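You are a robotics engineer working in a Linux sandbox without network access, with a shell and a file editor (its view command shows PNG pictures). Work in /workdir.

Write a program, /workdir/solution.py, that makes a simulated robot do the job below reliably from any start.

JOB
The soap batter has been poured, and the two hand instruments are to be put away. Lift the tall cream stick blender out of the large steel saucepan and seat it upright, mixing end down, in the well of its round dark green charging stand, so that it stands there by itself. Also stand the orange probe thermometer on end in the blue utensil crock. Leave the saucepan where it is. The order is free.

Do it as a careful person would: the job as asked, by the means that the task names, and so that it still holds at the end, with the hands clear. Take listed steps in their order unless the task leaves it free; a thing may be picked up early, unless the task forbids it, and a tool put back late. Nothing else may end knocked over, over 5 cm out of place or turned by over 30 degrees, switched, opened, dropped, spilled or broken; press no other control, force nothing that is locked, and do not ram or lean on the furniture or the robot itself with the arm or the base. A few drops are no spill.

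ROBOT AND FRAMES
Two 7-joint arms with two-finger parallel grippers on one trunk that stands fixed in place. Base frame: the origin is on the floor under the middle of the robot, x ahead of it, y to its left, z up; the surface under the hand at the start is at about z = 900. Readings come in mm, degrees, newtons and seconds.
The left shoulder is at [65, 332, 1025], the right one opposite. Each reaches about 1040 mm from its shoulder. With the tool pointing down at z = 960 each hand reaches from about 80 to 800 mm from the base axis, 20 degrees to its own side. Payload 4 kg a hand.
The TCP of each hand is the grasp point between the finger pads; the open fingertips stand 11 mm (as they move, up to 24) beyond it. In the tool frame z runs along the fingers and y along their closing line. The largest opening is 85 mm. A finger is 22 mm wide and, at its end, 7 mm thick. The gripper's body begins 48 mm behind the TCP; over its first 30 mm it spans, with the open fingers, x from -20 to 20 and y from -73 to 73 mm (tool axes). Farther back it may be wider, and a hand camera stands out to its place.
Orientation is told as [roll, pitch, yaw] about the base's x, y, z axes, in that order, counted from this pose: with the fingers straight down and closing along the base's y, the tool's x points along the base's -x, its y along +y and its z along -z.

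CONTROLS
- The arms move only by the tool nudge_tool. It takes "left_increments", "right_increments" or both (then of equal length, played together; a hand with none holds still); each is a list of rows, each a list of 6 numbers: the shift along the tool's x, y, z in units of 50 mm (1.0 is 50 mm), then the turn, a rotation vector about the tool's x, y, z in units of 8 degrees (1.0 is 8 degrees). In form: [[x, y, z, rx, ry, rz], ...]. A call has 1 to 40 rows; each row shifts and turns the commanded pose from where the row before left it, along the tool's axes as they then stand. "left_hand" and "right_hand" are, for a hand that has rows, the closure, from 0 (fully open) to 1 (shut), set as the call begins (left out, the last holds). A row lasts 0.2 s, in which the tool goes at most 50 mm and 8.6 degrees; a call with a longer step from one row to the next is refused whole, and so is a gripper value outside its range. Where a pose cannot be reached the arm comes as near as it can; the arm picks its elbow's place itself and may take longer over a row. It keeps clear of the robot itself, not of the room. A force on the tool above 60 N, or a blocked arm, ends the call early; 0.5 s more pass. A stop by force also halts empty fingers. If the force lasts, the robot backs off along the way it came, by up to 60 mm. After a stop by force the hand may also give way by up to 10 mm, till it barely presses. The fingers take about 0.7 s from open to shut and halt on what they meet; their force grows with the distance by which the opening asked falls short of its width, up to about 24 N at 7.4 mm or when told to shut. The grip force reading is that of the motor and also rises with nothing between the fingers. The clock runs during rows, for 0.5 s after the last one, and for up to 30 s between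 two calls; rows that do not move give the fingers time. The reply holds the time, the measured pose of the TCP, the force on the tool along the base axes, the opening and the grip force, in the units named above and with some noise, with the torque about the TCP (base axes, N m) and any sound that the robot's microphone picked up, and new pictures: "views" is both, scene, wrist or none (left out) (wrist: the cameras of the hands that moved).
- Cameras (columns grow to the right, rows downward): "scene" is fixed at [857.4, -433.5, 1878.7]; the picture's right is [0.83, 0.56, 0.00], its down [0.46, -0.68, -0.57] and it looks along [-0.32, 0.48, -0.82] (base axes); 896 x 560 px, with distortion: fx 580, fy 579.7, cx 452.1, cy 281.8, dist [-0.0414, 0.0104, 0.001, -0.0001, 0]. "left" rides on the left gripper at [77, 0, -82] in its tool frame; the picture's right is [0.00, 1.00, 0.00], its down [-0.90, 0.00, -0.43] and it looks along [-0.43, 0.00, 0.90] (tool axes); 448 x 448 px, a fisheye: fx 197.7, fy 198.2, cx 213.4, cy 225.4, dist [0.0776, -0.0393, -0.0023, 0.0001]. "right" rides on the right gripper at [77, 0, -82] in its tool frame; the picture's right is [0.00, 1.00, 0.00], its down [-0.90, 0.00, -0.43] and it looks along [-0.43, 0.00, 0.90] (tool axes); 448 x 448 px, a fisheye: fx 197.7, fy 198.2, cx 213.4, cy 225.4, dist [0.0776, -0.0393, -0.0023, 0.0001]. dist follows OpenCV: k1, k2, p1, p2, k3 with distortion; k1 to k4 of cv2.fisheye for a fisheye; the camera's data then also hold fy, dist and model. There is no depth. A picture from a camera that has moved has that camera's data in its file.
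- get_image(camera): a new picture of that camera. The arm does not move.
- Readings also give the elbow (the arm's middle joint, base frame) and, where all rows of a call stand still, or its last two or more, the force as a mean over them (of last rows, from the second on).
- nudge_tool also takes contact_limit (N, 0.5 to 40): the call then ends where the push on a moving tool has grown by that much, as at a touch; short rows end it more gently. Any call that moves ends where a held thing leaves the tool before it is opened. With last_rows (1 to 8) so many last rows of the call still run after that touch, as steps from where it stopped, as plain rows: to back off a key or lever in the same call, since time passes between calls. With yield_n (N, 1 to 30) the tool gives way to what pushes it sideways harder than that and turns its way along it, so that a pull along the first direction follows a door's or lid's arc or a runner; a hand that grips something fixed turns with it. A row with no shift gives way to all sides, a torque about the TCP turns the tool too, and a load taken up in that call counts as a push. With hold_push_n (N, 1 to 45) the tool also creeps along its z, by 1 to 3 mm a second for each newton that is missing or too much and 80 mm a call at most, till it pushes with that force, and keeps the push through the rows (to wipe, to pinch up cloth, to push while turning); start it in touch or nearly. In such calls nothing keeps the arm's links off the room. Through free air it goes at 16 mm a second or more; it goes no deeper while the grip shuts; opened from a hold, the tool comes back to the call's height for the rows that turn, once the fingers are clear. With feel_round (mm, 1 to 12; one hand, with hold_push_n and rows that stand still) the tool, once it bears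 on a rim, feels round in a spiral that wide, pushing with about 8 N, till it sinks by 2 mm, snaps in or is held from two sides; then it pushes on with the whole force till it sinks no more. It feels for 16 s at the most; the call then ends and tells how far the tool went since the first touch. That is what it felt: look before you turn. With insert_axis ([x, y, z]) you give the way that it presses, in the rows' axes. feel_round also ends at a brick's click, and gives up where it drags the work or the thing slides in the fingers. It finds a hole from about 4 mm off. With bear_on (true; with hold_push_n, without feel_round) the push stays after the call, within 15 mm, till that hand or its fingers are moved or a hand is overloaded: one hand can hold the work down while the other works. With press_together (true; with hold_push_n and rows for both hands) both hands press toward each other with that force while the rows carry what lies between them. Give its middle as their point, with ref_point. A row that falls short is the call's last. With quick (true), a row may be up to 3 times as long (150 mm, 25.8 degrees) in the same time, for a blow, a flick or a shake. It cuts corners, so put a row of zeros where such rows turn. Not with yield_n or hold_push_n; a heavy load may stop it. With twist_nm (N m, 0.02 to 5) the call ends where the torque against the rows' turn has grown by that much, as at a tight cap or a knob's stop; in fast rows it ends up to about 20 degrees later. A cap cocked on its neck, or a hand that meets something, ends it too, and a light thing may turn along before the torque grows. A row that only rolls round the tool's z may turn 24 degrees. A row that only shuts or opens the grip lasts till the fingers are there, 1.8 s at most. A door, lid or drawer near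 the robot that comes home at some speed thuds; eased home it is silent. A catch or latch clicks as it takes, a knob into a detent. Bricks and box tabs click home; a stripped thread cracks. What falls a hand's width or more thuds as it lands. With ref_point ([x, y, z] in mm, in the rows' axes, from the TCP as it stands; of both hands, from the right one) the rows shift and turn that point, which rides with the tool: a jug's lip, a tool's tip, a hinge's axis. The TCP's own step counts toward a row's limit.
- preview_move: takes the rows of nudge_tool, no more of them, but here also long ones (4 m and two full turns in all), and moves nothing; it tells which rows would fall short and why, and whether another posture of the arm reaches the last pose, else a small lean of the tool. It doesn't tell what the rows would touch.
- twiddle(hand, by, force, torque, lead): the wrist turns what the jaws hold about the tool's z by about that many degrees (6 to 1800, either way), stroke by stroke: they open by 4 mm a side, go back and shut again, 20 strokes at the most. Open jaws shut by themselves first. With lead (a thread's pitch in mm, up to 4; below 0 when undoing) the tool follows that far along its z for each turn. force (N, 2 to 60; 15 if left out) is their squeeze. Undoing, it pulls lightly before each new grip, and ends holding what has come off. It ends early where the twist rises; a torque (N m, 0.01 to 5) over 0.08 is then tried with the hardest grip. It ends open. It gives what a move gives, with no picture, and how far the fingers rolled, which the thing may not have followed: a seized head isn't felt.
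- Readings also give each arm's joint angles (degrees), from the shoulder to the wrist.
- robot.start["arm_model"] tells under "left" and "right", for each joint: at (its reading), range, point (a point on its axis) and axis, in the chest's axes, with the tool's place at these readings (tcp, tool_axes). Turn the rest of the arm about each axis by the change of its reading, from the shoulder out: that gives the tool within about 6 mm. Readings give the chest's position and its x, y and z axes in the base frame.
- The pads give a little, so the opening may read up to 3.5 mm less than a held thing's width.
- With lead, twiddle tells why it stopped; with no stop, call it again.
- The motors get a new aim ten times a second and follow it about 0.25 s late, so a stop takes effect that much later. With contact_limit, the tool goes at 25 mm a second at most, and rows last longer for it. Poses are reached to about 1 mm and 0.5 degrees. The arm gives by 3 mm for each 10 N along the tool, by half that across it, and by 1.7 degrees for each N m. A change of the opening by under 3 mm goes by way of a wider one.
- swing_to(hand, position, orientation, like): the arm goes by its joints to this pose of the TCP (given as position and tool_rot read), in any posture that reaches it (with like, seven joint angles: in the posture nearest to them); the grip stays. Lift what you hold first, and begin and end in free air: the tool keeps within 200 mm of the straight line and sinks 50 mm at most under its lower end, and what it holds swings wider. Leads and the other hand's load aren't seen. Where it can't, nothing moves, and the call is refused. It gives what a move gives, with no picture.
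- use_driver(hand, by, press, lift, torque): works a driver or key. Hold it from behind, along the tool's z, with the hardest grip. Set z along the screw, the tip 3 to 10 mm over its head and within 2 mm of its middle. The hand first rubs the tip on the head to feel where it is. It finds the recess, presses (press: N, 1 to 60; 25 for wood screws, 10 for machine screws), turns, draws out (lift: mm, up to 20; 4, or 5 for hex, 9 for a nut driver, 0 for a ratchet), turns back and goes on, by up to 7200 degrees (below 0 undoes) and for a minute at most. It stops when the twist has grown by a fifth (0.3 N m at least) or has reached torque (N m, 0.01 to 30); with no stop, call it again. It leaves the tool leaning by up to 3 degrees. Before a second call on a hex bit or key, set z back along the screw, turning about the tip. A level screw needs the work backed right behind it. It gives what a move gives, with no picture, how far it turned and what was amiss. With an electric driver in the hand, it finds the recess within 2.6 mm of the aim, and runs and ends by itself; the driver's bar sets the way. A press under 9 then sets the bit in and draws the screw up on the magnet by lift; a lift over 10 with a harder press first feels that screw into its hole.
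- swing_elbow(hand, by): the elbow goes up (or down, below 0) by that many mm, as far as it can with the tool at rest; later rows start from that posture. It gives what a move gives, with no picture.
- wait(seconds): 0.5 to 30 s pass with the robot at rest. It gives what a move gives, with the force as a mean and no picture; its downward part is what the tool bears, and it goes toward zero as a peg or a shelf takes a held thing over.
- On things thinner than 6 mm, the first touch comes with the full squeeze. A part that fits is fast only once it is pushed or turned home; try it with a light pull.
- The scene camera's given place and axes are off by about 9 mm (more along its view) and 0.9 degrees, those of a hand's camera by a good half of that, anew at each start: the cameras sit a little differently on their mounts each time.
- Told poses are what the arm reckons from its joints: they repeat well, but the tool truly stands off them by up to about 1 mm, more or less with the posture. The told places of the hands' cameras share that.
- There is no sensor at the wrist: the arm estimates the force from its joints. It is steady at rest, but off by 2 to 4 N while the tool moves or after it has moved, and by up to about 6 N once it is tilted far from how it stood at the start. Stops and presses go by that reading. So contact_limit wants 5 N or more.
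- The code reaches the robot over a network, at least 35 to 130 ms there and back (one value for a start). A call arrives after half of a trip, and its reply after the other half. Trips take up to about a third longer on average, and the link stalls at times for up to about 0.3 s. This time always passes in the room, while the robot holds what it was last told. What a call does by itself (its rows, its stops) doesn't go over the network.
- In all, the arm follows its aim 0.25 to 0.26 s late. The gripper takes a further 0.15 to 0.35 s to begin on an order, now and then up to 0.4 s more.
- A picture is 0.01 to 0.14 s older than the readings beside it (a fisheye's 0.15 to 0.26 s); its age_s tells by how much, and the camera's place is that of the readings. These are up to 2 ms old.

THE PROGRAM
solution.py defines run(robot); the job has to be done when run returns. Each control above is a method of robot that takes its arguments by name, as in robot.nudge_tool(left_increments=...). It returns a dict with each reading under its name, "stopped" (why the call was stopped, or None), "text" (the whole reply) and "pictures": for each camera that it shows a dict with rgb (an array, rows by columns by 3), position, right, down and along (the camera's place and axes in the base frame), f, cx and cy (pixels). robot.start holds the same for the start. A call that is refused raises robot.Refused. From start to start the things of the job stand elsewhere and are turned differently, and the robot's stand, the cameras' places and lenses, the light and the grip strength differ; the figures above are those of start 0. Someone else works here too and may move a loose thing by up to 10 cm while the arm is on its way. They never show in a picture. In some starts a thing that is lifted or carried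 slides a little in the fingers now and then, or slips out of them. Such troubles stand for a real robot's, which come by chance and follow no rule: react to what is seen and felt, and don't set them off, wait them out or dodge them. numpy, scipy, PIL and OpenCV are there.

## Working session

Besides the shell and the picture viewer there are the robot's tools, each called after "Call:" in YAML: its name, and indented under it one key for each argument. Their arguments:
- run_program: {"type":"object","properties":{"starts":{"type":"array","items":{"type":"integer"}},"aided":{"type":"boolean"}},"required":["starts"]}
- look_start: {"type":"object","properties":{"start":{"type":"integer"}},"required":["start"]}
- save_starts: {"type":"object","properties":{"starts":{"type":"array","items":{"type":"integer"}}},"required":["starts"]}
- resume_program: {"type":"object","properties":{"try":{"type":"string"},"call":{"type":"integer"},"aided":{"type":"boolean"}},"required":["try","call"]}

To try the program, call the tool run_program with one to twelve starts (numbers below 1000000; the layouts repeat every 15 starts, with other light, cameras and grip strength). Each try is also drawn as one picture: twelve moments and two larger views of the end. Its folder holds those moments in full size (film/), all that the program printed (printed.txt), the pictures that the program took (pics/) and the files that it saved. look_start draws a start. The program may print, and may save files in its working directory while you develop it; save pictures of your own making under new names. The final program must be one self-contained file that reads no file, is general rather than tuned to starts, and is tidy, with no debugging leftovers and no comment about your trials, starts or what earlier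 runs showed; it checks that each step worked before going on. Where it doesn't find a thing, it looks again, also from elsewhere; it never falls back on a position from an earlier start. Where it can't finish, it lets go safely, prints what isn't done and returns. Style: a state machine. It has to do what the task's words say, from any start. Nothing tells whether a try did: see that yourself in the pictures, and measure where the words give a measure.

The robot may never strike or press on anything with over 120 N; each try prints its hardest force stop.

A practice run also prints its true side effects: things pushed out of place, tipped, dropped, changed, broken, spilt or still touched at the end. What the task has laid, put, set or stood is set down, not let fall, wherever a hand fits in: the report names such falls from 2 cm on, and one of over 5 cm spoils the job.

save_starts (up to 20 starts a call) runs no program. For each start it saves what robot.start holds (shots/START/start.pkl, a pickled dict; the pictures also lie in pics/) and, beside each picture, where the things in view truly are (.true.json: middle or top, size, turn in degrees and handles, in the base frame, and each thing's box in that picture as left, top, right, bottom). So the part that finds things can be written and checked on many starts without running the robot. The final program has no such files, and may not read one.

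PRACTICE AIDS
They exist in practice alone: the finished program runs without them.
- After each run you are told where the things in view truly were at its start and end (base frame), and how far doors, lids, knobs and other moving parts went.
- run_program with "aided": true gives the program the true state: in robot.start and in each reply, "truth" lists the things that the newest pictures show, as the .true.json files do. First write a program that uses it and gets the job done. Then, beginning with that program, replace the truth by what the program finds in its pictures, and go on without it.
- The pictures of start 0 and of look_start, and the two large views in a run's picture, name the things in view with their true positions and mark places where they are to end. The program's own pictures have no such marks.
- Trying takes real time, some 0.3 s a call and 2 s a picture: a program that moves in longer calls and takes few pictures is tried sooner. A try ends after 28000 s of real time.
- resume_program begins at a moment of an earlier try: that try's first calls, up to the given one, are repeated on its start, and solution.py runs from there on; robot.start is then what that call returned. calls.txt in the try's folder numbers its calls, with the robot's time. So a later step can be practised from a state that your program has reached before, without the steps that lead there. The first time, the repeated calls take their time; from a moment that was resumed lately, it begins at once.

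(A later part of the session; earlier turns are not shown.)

Call:
run_program:
  starts: [5006,5007,5008,5009,5012,5014,5016,5020,5021,5022,5023,5024]

```text
start 5006: the program ran to its end; ended at 166 s after 112 calls; force stops 0; side effects: none; picture: runs/028_start5006/film.png
truly, at the start (base frame, mm): cordless stick blender middle [753.0, 386.0, 1085.0], turned 3.0 degrees; blender's charging stand middle [675.0, -107.0, 920.0], turned -90.0 degrees; probe thermometer middle [493.0, -219.0, 909.0], turned -129.0 degrees; utensil crock middle [753.0, 41.0, 980.0], turned -92.0 degrees; saucepan of soap batter middle [682.0, 393.0, 963.0], turned 3.0 degrees; thermometer's on/off key middle [437.0, -287.0, 917.0], slid to -0.0 (shut 0.0, open 2.0)
truly, at the end (base frame, mm): cordless stick blender middle [675.0, -107.0, 1092.0], turned -37.0 degrees; blender's charging stand middle [675.0, -107.0, 920.0], turned -90.0 degrees; probe thermometer middle [724.0, 16.0, 1016.0], turned -149.0 degrees; utensil crock middle [753.0, 41.0, 980.0], turned -92.0 degrees; saucepan of soap batter middle [682.0, 393.0, 963.0], turned 3.0 degrees; blender's run key middle [675.0, -107.0, 1272.0], slid to -0.0 (shut 0.0, open 2.0); blender's charging stand cord middle [736.0, -208.0, 938.0]; blender's charging stand plug middle [829.0, -260.0, 921.0], turned -90.0 degrees
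truly, parts that move: thermometer's on/off key slides from 0 (shut) to 2 (open) mm: -0 at the start, -0 to -0 on the way, -0 at the end; blender's run key slides from 0 (shut) to 2 (open) mm: -0 at the start, -0 to -0 on the way, -0 at the end; kitchen scale tare button slides from 0 (shut) to 2 (open) mm: -0 at the start, -0 to -0 on the way, -0 at the end

start 5007: the program ran to its end; ended at 189 s after 137 calls; force stops 0; side effects: none; picture: runs/028_start5007/film.png
truly, at the start (base frame, mm): cordless stick blender middle [840.0, 206.0, 1085.0], turned 23.0 degrees; blender's charging stand middle [725.0, -257.0, 920.0], turned -90.0 degrees; probe thermometer middle [524.0, -253.0, 909.0], turned -175.0 degrees; utensil crock middle [478.0, -142.0, 980.0], turned -169.0 degrees; saucepan of soap batter middle [771.0, 187.0, 963.0], turned 23.0 degrees; thermometer's on/off key middle [436.0, -261.0, 917.0], slid to -0.0 (shut 0.0, open 2.0)
truly, at the end (base frame, mm): cordless stick blender middle [725.0, -259.0, 1092.0], turned -14.0 degrees; blender's charging stand middle [725.0, -257.0, 920.0], turned -90.0 degrees; probe thermometer middle [499.0, -176.0, 1016.0], turned -40.0 degrees; utensil crock middle [478.0, -142.0, 980.0], turned -169.0 degrees; saucepan of soap batter middle [771.0, 187.0, 963.0], turned 23.0 degrees; blender's run key middle [725.0, -259.0, 1272.0], slid to -0.0 (shut 0.0, open 2.0); blender's charging stand cord middle [786.0, -358.0, 938.0]; blender's charging stand plug middle [879.0, -410.0, 921.0], turned -90.0 degrees
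truly, parts that move: thermometer's on/off key slides from 0 (shut) to 2 (open) mm: -0 at the start, -0 to -0 on the way, -0 at the end; blender's run key slides from 0 (shut) to 2 (open) mm: -0 at the start, -0 to -0 on the way, -0 at the end; kitchen scale tare button slides from 0 (shut) to 2 (open) mm: -0 at the start, -0 to -0 on the way, -0 at the end
lift_thermometer: the thermometer has left the fingers

start 5008: the program ran to its end; ended at 148 s after 110 calls; force stops 0; side effects: none; picture: runs/028_start5008/film.png
truly, at the start (base frame, mm): cordless stick blender middle [832.0, 241.0, 1085.0], turned -38.0 degrees; blender's charging stand middle [725.0, -157.0, 920.0], turned -90.0 degrees; probe thermometer middle [684.0, -347.0, 909.0], turned -116.0 degrees; utensil crock middle [474.0, -4.0, 980.0], turned -85.0 degrees; saucepan of soap batter middle [783.0, 293.0, 963.0], turned -38.0 degrees
truly, at the end (base frame, mm): cordless stick blender middle [724.0, -156.0, 1092.0], turned -63.0 degrees; blender's charging stand middle [725.0, -157.0, 920.0], turned -90.0 degrees; probe thermometer middle [510.0, -18.0, 1016.0], turned 6.0 degrees; utensil crock middle [474.0, -4.0, 980.0], turned -85.0 degrees; saucepan of soap batter middle [783.0, 293.0, 963.0], turned -38.0 degrees; blender's run key middle [724.0, -156.0, 1272.0], slid to -0.0 (shut 0.0, open 2.0); blender's charging stand cord middle [786.0, -258.0, 938.0]; blender's charging stand plug middle [879.0, -310.0, 921.0], turned -90.0 degrees
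truly, parts that move: blender's run key slides from 0 (shut) to 2 (open) mm: -0 at the start, -0 to -0 on the way, -0 at the end; thermometer's on/off key slides from 0 (shut) to 2 (open) mm: -0 at the start, -0 to -0 on the way, -0 at the end

start 5009: the program ran to its end; ended at 140 s after 103 calls; force stops 0; side effects: none; picture: runs/028_start5009/film.png
truly, at the start (base frame, mm): cordless stick blender middle [825.0, 265.0, 1085.0], turned -90.0 degrees; blender's charging stand middle [675.0, -107.0, 920.0], turned -90.0 degrees; probe thermometer middle [478.0, -344.0, 909.0], turned 149.0 degrees; utensil crock middle [605.0, 248.0, 980.0], turned 112.0 degrees; saucepan of soap batter middle [835.0, 336.0, 963.0], turned -90.0 degrees; thermometer's on/off key middle [401.0, -299.0, 917.0], slid to -0.0 (shut 0.0, open 2.0)
truly, at the end (base frame, mm): cordless stick blender middle [675.0, -108.0, 1092.0], turned -166.0 degrees; blender's charging stand middle [675.0, -107.0, 920.0], turned -90.0 degrees; probe thermometer middle [575.0, 223.0, 1016.0], turned -134.0 degrees; utensil crock middle [605.0, 248.0, 980.0], turned 112.0 degrees; saucepan of soap batter middle [835.0, 336.0, 963.0], turned -90.0 degrees; blender's run key middle [675.0, -108.0, 1272.0], slid to -0.0 (shut 0.0, open 2.0); blender's charging stand cord middle [736.0, -208.0, 938.0]; blender's charging stand plug middle [829.0, -260.0, 921.0], turned -90.0 degrees
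truly, parts that move: thermometer's on/off key slides from 0 (shut) to 2 (open) mm: -0 at the start, -0 to -0 on the way, -0 at the end; blender's run key slides from 0 (shut) to 2 (open) mm: -0 at the start, -0 to -0 on the way, -0 at the end

start 5012: the program ran to its end; ended at 195 s after 138 calls; force stops 0; side effects: none; picture: runs/028_start5012/film.png
truly, at the start (base frame, mm): cordless stick blender middle [728.0, 321.0, 1085.0], turned 21.0 degrees; blender's charging stand middle [675.0, -157.0, 920.0], turned -90.0 degrees; probe thermometer middle [471.0, -434.0, 909.0], turned 108.0 degrees; utensil crock middle [694.0, -7.0, 980.0], turned -172.0 degrees; saucepan of soap batter middle [658.0, 305.0, 963.0], turned 21.0 degrees; thermometer's on/off key middle [444.0, -349.0, 917.0], slid to -0.0 (shut 0.0, open 2.0)
truly, at the end (base frame, mm): cordless stick blender middle [677.0, -159.0, 1092.0], turned -11.0 degrees; blender's charging stand middle [675.0, -157.0, 920.0], turned -90.0 degrees; probe thermometer middle [654.0, -6.0, 1016.0], turned 173.0 degrees; utensil crock middle [694.0, -7.0, 980.0], turned -172.0 degrees; saucepan of soap batter middle [658.0, 305.0, 963.0], turned 21.0 degrees; blender's run key middle [677.0, -159.0, 1272.0], slid to -0.0 (shut 0.0, open 2.0); blender's charging stand cord middle [736.0, -258.0, 938.0]; blender's charging stand plug middle [829.0, -310.0, 921.0], turned -90.0 degrees
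truly, parts that move: thermometer's on/off key slides from 0 (shut) to 2 (open) mm: -0 at the start, -0 to -0 on the way, -0 at the end; blender's run key slides from 0 (shut) to 2 (open) mm: -0 at the start, -0 to -0 on the way, -0 at the end; kitchen scale tare button slides from 0 (shut) to 2 (open) mm: -0 at the start, -0 to -0 on the way, -0 at the end
lift_blender: the blender has slid 44 mm down in the fingers

start 5014: the program ran to its end; ended at 187 s after 126 calls; force stops 0; side effects: none; picture: runs/028_start5014/film.png
truly, at the start (base frame, mm): cordless stick blender middle [773.0, 337.0, 1085.0], turned -76.0 degrees; blender's charging stand middle [675.0, -57.0, 920.0], turned -90.0 degrees; probe thermometer middle [470.0, 125.0, 909.0], turned -40.0 degrees; utensil crock middle [743.0, 103.0, 980.0], turned 151.0 degrees; saucepan of soap batter middle [766.0, 408.0, 963.0], turned -76.0 degrees; thermometer's on/off key middle [538.0, 68.0, 917.0], slid to -0.0 (shut 0.0, open 2.0)
truly, at the end (base frame, mm): cordless stick blender middle [673.0, -59.0, 1092.0], turned -109.0 degrees; blender's charging stand middle [675.0, -57.0, 920.0], turned -90.0 degrees; probe thermometer middle [713.0, 78.0, 1016.0], turned 178.0 degrees; utensil crock middle [743.0, 103.0, 980.0], turned 151.0 degrees; saucepan of soap batter middle [766.0, 408.0, 963.0], turned -76.0 degrees; blender's run key middle [673.0, -59.0, 1272.0], slid to -0.0 (shut 0.0, open 2.0); blender's charging stand cord middle [736.0, -158.0, 938.0]; blender's charging stand plug middle [829.0, -210.0, 921.0], turned -90.0 degrees
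truly, parts that move: thermometer's on/off key slides from 0 (shut) to 2 (open) mm: -0 at the start, -0 to -0 on the way, -0 at the end; blender's run key slides from 0 (shut) to 2 (open) mm: -0 at the start, -0 to -0 on the way, -0 at the end
grip_thermometer: the thermometer is not seen where it lay

start 5016: the program ran to its end; ended at 157 s after 113 calls; force stops 0; side effects: none; picture: runs/028_start5016/film.png
truly, at the start (base frame, mm): cordless stick blender middle [707.0, 360.0, 1085.0], turned -19.0 degrees; blender's charging stand middle [625.0, -107.0, 920.0], turned -90.0 degrees; probe thermometer middle [483.0, -160.0, 909.0], turned -85.0 degrees; utensil crock middle [633.0, 72.0, 980.0], turned 22.0 degrees; saucepan of soap batter middle [644.0, 393.0, 963.0], turned -19.0 degrees; thermometer's on/off key middle [491.0, -248.0, 917.0], slid to -0.0 (shut 0.0, open 2.0)
truly, at the end (base frame, mm): cordless stick blender middle [624.0, -108.0, 1092.0], turned -59.0 degrees; blender's charging stand middle [625.0, -107.0, 920.0], turned -90.0 degrees; probe thermometer middle [672.0, 72.0, 1016.0], turned 13.0 degrees; utensil crock middle [633.0, 72.0, 980.0], turned 22.0 degrees; saucepan of soap batter middle [644.0, 393.0, 963.0], turned -19.0 degrees; blender's run key middle [624.0, -108.0, 1272.0], slid to -0.0 (shut 0.0, open 2.0); thermometer's on/off key middle [670.0, 74.0, 1105.0], slid to -0.0 (shut 0.0, open 2.0); blender's charging stand cord middle [686.0, -208.0, 938.0]; blender's charging stand plug middle [779.0, -260.0, 921.0], turned -90.0 degrees
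truly, parts that move: thermometer's on/off key slides from 0 (shut) to 2 (open) mm: -0 at the start, -0 to -0 on the way, -0 at the end; blender's run key slides from 0 (shut) to 2 (open) mm: -0 at the start, -0 to -0 on the way, -0 at the end; kitchen scale tare button slides from 0 (shut) to 2 (open) mm: -0 at the start, -0 to -0 on the way, -0 at the end

start 5020: the program ran to its end; ended at 148 s after 111 calls; force stops 0; side effects: none; picture: runs/028_start5020/film.png
truly, at the start (base frame, mm): cordless stick blender middle [762.0, 359.0, 1085.0], turned -30.0 degrees; blender's charging stand middle [675.0, -57.0, 920.0], turned -90.0 degrees; probe thermometer middle [476.0, -72.0, 909.0], turned 136.0 degrees; utensil crock middle [574.0, 109.0, 980.0], turned 20.0 degrees; saucepan of soap batter middle [706.0, 403.0, 963.0], turned -30.0 degrees
truly, at the end (base frame, mm): cordless stick blender middle [676.0, -58.0, 1092.0], turned -19.0 degrees; blender's charging stand middle [675.0, -57.0, 920.0], turned -90.0 degrees; probe thermometer middle [604.0, 132.0, 1016.0], turned 32.0 degrees; utensil crock middle [574.0, 109.0, 980.0], turned 20.0 degrees; saucepan of soap batter middle [706.0, 403.0, 963.0], turned -30.0 degrees; blender's run key middle [676.0, -58.0, 1272.0], slid to -0.0 (shut 0.0, open 2.0); thermometer's on/off key middle [606.0, 132.0, 1105.0], slid to -0.0 (shut 0.0, open 2.0); blender's charging stand cord middle [736.0, -158.0, 938.0]; blender's charging stand plug middle [829.0, -210.0, 921.0], turned -90.0 degrees
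truly, parts that move: blender's run key slides from 0 (shut) to 2 (open) mm: -0 at the start, -0 to -0 on the way, -0 at the end; thermometer's on/off key slides from 0 (shut) to 2 (open) mm: -0 at the start, -0 to -0 on the way, -0 at the end

start 5021: the program ran to its end; ended at 184 s after 135 calls; force stops 0; side effects: none; picture: runs/028_start5021/film.png
truly, at the start (base frame, mm): cordless stick blender middle [753.0, 386.0, 1085.0], turned 3.0 degrees; blender's charging stand middle [675.0, -107.0, 920.0], turned -90.0 degrees; probe thermometer middle [493.0, -219.0, 909.0], turned -129.0 degrees; utensil crock middle [753.0, 41.0, 980.0], turned -92.0 degrees; saucepan of soap batter middle [682.0, 393.0, 963.0], turned 3.0 degrees; thermometer's on/off key middle [437.0, -287.0, 917.0], slid to -0.0 (shut 0.0, open 2.0)
truly, at the end (base frame, mm): cordless stick blender middle [673.0, -108.0, 1092.0], turned -37.0 degrees; blender's charging stand middle [675.0, -107.0, 920.0], turned -90.0 degrees; probe thermometer middle [724.0, 15.0, 1016.0], turned -138.0 degrees; utensil crock middle [753.0, 41.0, 980.0], turned -92.0 degrees; saucepan of soap batter middle [682.0, 393.0, 963.0], turned 3.0 degrees; blender's run key middle [673.0, -108.0, 1272.0], slid to -0.0 (shut 0.0, open 2.0); thermometer's on/off key middle [714.0, 6.0, 1104.0], slid to -0.0 (shut 0.0, open 2.0); blender's charging stand cord middle [736.0, -208.0, 938.0]; blender's charging stand plug middle [829.0, -260.0, 921.0], turned -90.0 degrees
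truly, parts that move: thermometer's on/off key slides from 0 (shut) to 2 (open) mm: -0 at the start, -0 to -0 on the way, -0 at the end; blender's run key slides from 0 (shut) to 2 (open) mm: -0 at the start, -0 to -0 on the way, -0 at the end; kitchen scale tare button slides from 0 (shut) to 2 (open) mm: -0 at the start, -0 to -0 on the way, -0 at the end
grip_thermometer: the thermometer is not seen where it lay

start 5022: the program ran to its end; ended at 257 s after 166 calls; force stops 0; side effects: none; picture: runs/028_start5022/film.png
truly, at the start (base frame, mm): cordless stick blender middle [840.0, 206.0, 1085.0], turned 23.0 degrees; blender's charging stand middle [725.0, -257.0, 920.0], turned -90.0 degrees; probe thermometer middle [524.0, -253.0, 909.0], turned -175.0 degrees; utensil crock middle [478.0, -142.0, 980.0], turned -169.0 degrees; saucepan of soap batter middle [771.0, 187.0, 963.0], turned 23.0 degrees; thermometer's on/off key middle [436.0, -261.0, 917.0], slid to -0.0 (shut 0.0, open 2.0)
truly, at the end (base frame, mm): cordless stick blender middle [725.0, -256.0, 1092.0], turned -14.0 degrees; blender's charging stand middle [725.0, -257.0, 920.0], turned -90.0 degrees; probe thermometer middle [483.0, -180.0, 1016.0], turned -82.0 degrees; utensil crock middle [478.0, -142.0, 980.0], turned -169.0 degrees; saucepan of soap batter middle [771.0, 187.0, 963.0], turned 23.0 degrees; blender's run key middle [725.0, -256.0, 1272.0], slid to -0.0 (shut 0.0, open 2.0); blender's charging stand cord middle [786.0, -358.0, 938.0]; blender's charging stand plug middle [879.0, -410.0, 921.0], turned -90.0 degrees
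truly, parts that move: thermometer's on/off key slides from 0 (shut) to 2 (open) mm: -0 at the start, -0 to -0 on the way, -0 at the end; blender's run key slides from 0 (shut) to 2 (open) mm: -0 at the start, -0 to -0 on the way, -0 at the end; kitchen scale tare button slides from 0 (shut) to 2 (open) mm: -0 at the start, -0 to -0 on the way, -0 at the end
lift_thermometer: the thermometer has left the fingers
lift_blender: the blender has slid 52 mm down in the fingers

start 5023: the program ran to its end; ended at 141 s after 105 calls; force stops 0; side effects: none; picture: runs/028_start5023/film.png
truly, at the start (base frame, mm): cordless stick blender middle [832.0, 241.0, 1085.0], turned -38.0 degrees; blender's charging stand middle [725.0, -157.0, 920.0], turned -90.0 degrees; probe thermometer middle [684.0, -347.0, 909.0], turned -116.0 degrees; utensil crock middle [474.0, -4.0, 980.0], turned -85.0 degrees; saucepan of soap batter middle [783.0, 293.0, 963.0], turned -38.0 degrees
truly, at the end (base frame, mm): cordless stick blender middle [723.0, -158.0, 1092.0], turned -67.0 degrees; blender's charging stand middle [725.0, -157.0, 920.0], turned -90.0 degrees; probe thermometer middle [511.0, -18.0, 1016.0], turned -7.0 degrees; utensil crock middle [474.0, -4.0, 980.0], turned -85.0 degrees; saucepan of soap batter middle [783.0, 293.0, 963.0], turned -38.0 degrees; blender's run key middle [723.0, -158.0, 1272.0], slid to -0.0 (shut 0.0, open 2.0); blender's charging stand cord middle [786.0, -258.0, 938.0]; blender's charging stand plug middle [879.0, -310.0, 921.0], turned -90.0 degrees
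truly, parts that move: blender's run key slides from 0 (shut) to 2 (open) mm: -0 at the start, -0 to -0 on the way, -0 at the end; thermometer's on/off key slides from 0 (shut) to 2 (open) mm: -0 at the start, -0 to -0 on the way, -0 at the end

start 5024: the program ran to its end; ended at 153 s after 105 calls; force stops 0; side effects: none; picture: runs/028_start5024/film.png
truly, at the start (base frame, mm): cordless stick blender middle [825.0, 265.0, 1085.0], turned -90.0 degrees; blender's charging stand middle [675.0, -107.0, 920.0], turned -90.0 degrees; probe thermometer middle [477.0, -344.0, 909.0], turned 149.0 degrees; utensil crock middle [605.0, 248.0, 980.0], turned 112.0 degrees; saucepan of soap batter middle [835.0, 335.0, 963.0], turned -90.0 degrees; thermometer's on/off key middle [401.0, -299.0, 917.0], slid to -0.0 (shut 0.0, open 2.0)
truly, at the end (base frame, mm): cordless stick blender middle [676.0, -109.0, 1092.0], turned -166.0 degrees; blender's charging stand middle [675.0, -107.0, 920.0], turned -90.0 degrees; probe thermometer middle [576.0, 221.0, 1016.0], turned -144.0 degrees; utensil crock middle [605.0, 248.0, 980.0], turned 112.0 degrees; saucepan of soap batter middle [835.0, 335.0, 963.0], turned -90.0 degrees; blender's run key middle [676.0, -109.0, 1272.0], slid to -0.0 (shut 0.0, open 2.0); blender's charging stand cord middle [736.0, -208.0, 938.0]; blender's charging stand plug middle [829.0, -260.0, 921.0], turned -90.0 degrees; spatula with a wooden handle middle [885.0, -85.0, 906.0], turned -178.0 degrees
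truly, parts that move: thermometer's on/off key slides from 0 (shut) to 2 (open) mm: -0 at the start, -0 to -0 on the way, -0 at the end; blender's run key slides from 0 (shut) to 2 (open) mm: -0 at the start, -0 to -0 on the way, -0 at the end
```

```bash
cd /workdir; python3 - <<'E'
from PIL import Image, ImageDraw
import glob
ds = sorted(glob.glob('runs/028_start*'))
im = Image.new('RGB', (4 * 448, 3 * 280))
for i, d in enumerate(ds):
    I = Image.open(sorted(glob.glob(d + '/pics/*_scene.png'))[-1]).convert('RGB').resize((448, 280), Image.LANCZOS)
    ImageDraw.Draw(I).text((3, 3), d[-4:], fill=(255, 255, 0)); im.paste(I, (i % 4 * 448, i // 4 * 280))
im.save('/tmp/m.png')
E
cmp solution.py runs/028_start5024/solution.py && echo same; cat runs/02[78]_start*/printed.txt | cut -c1-48 | sed 's/slid [0-9]*.*/slid/' | sort | uniq -c; for k in "thermometer has left" "has slid" "held thing left" "not seen where"; do echo "$k: $(grep -l "$k" runs/02[78]_start*/printed.txt | wc -l)"; done
```

```text
same
      1 carry_blender: the left hand did not get to its 
      8 grip_thermometer: the thermometer is not seen wh
      7 lift_blender: the blender has slid
      4 lift_thermometer: the thermometer has left the f
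thermometer has left: 3
has slid: 4
held thing left: 1
not seen where: 7
```

View /tmp/m.png

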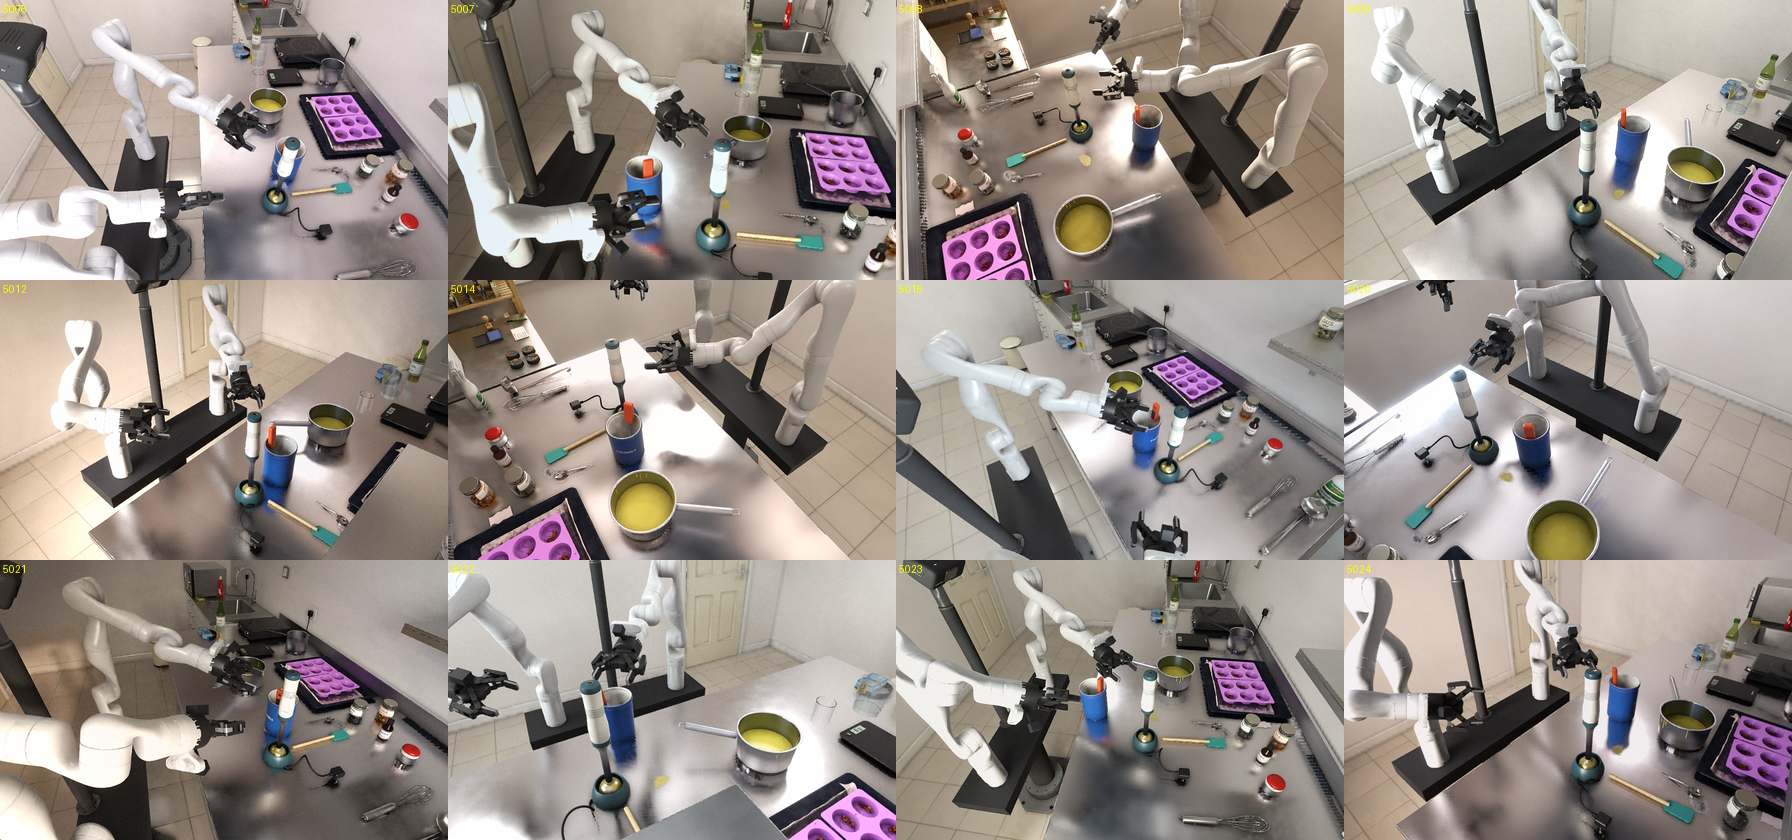

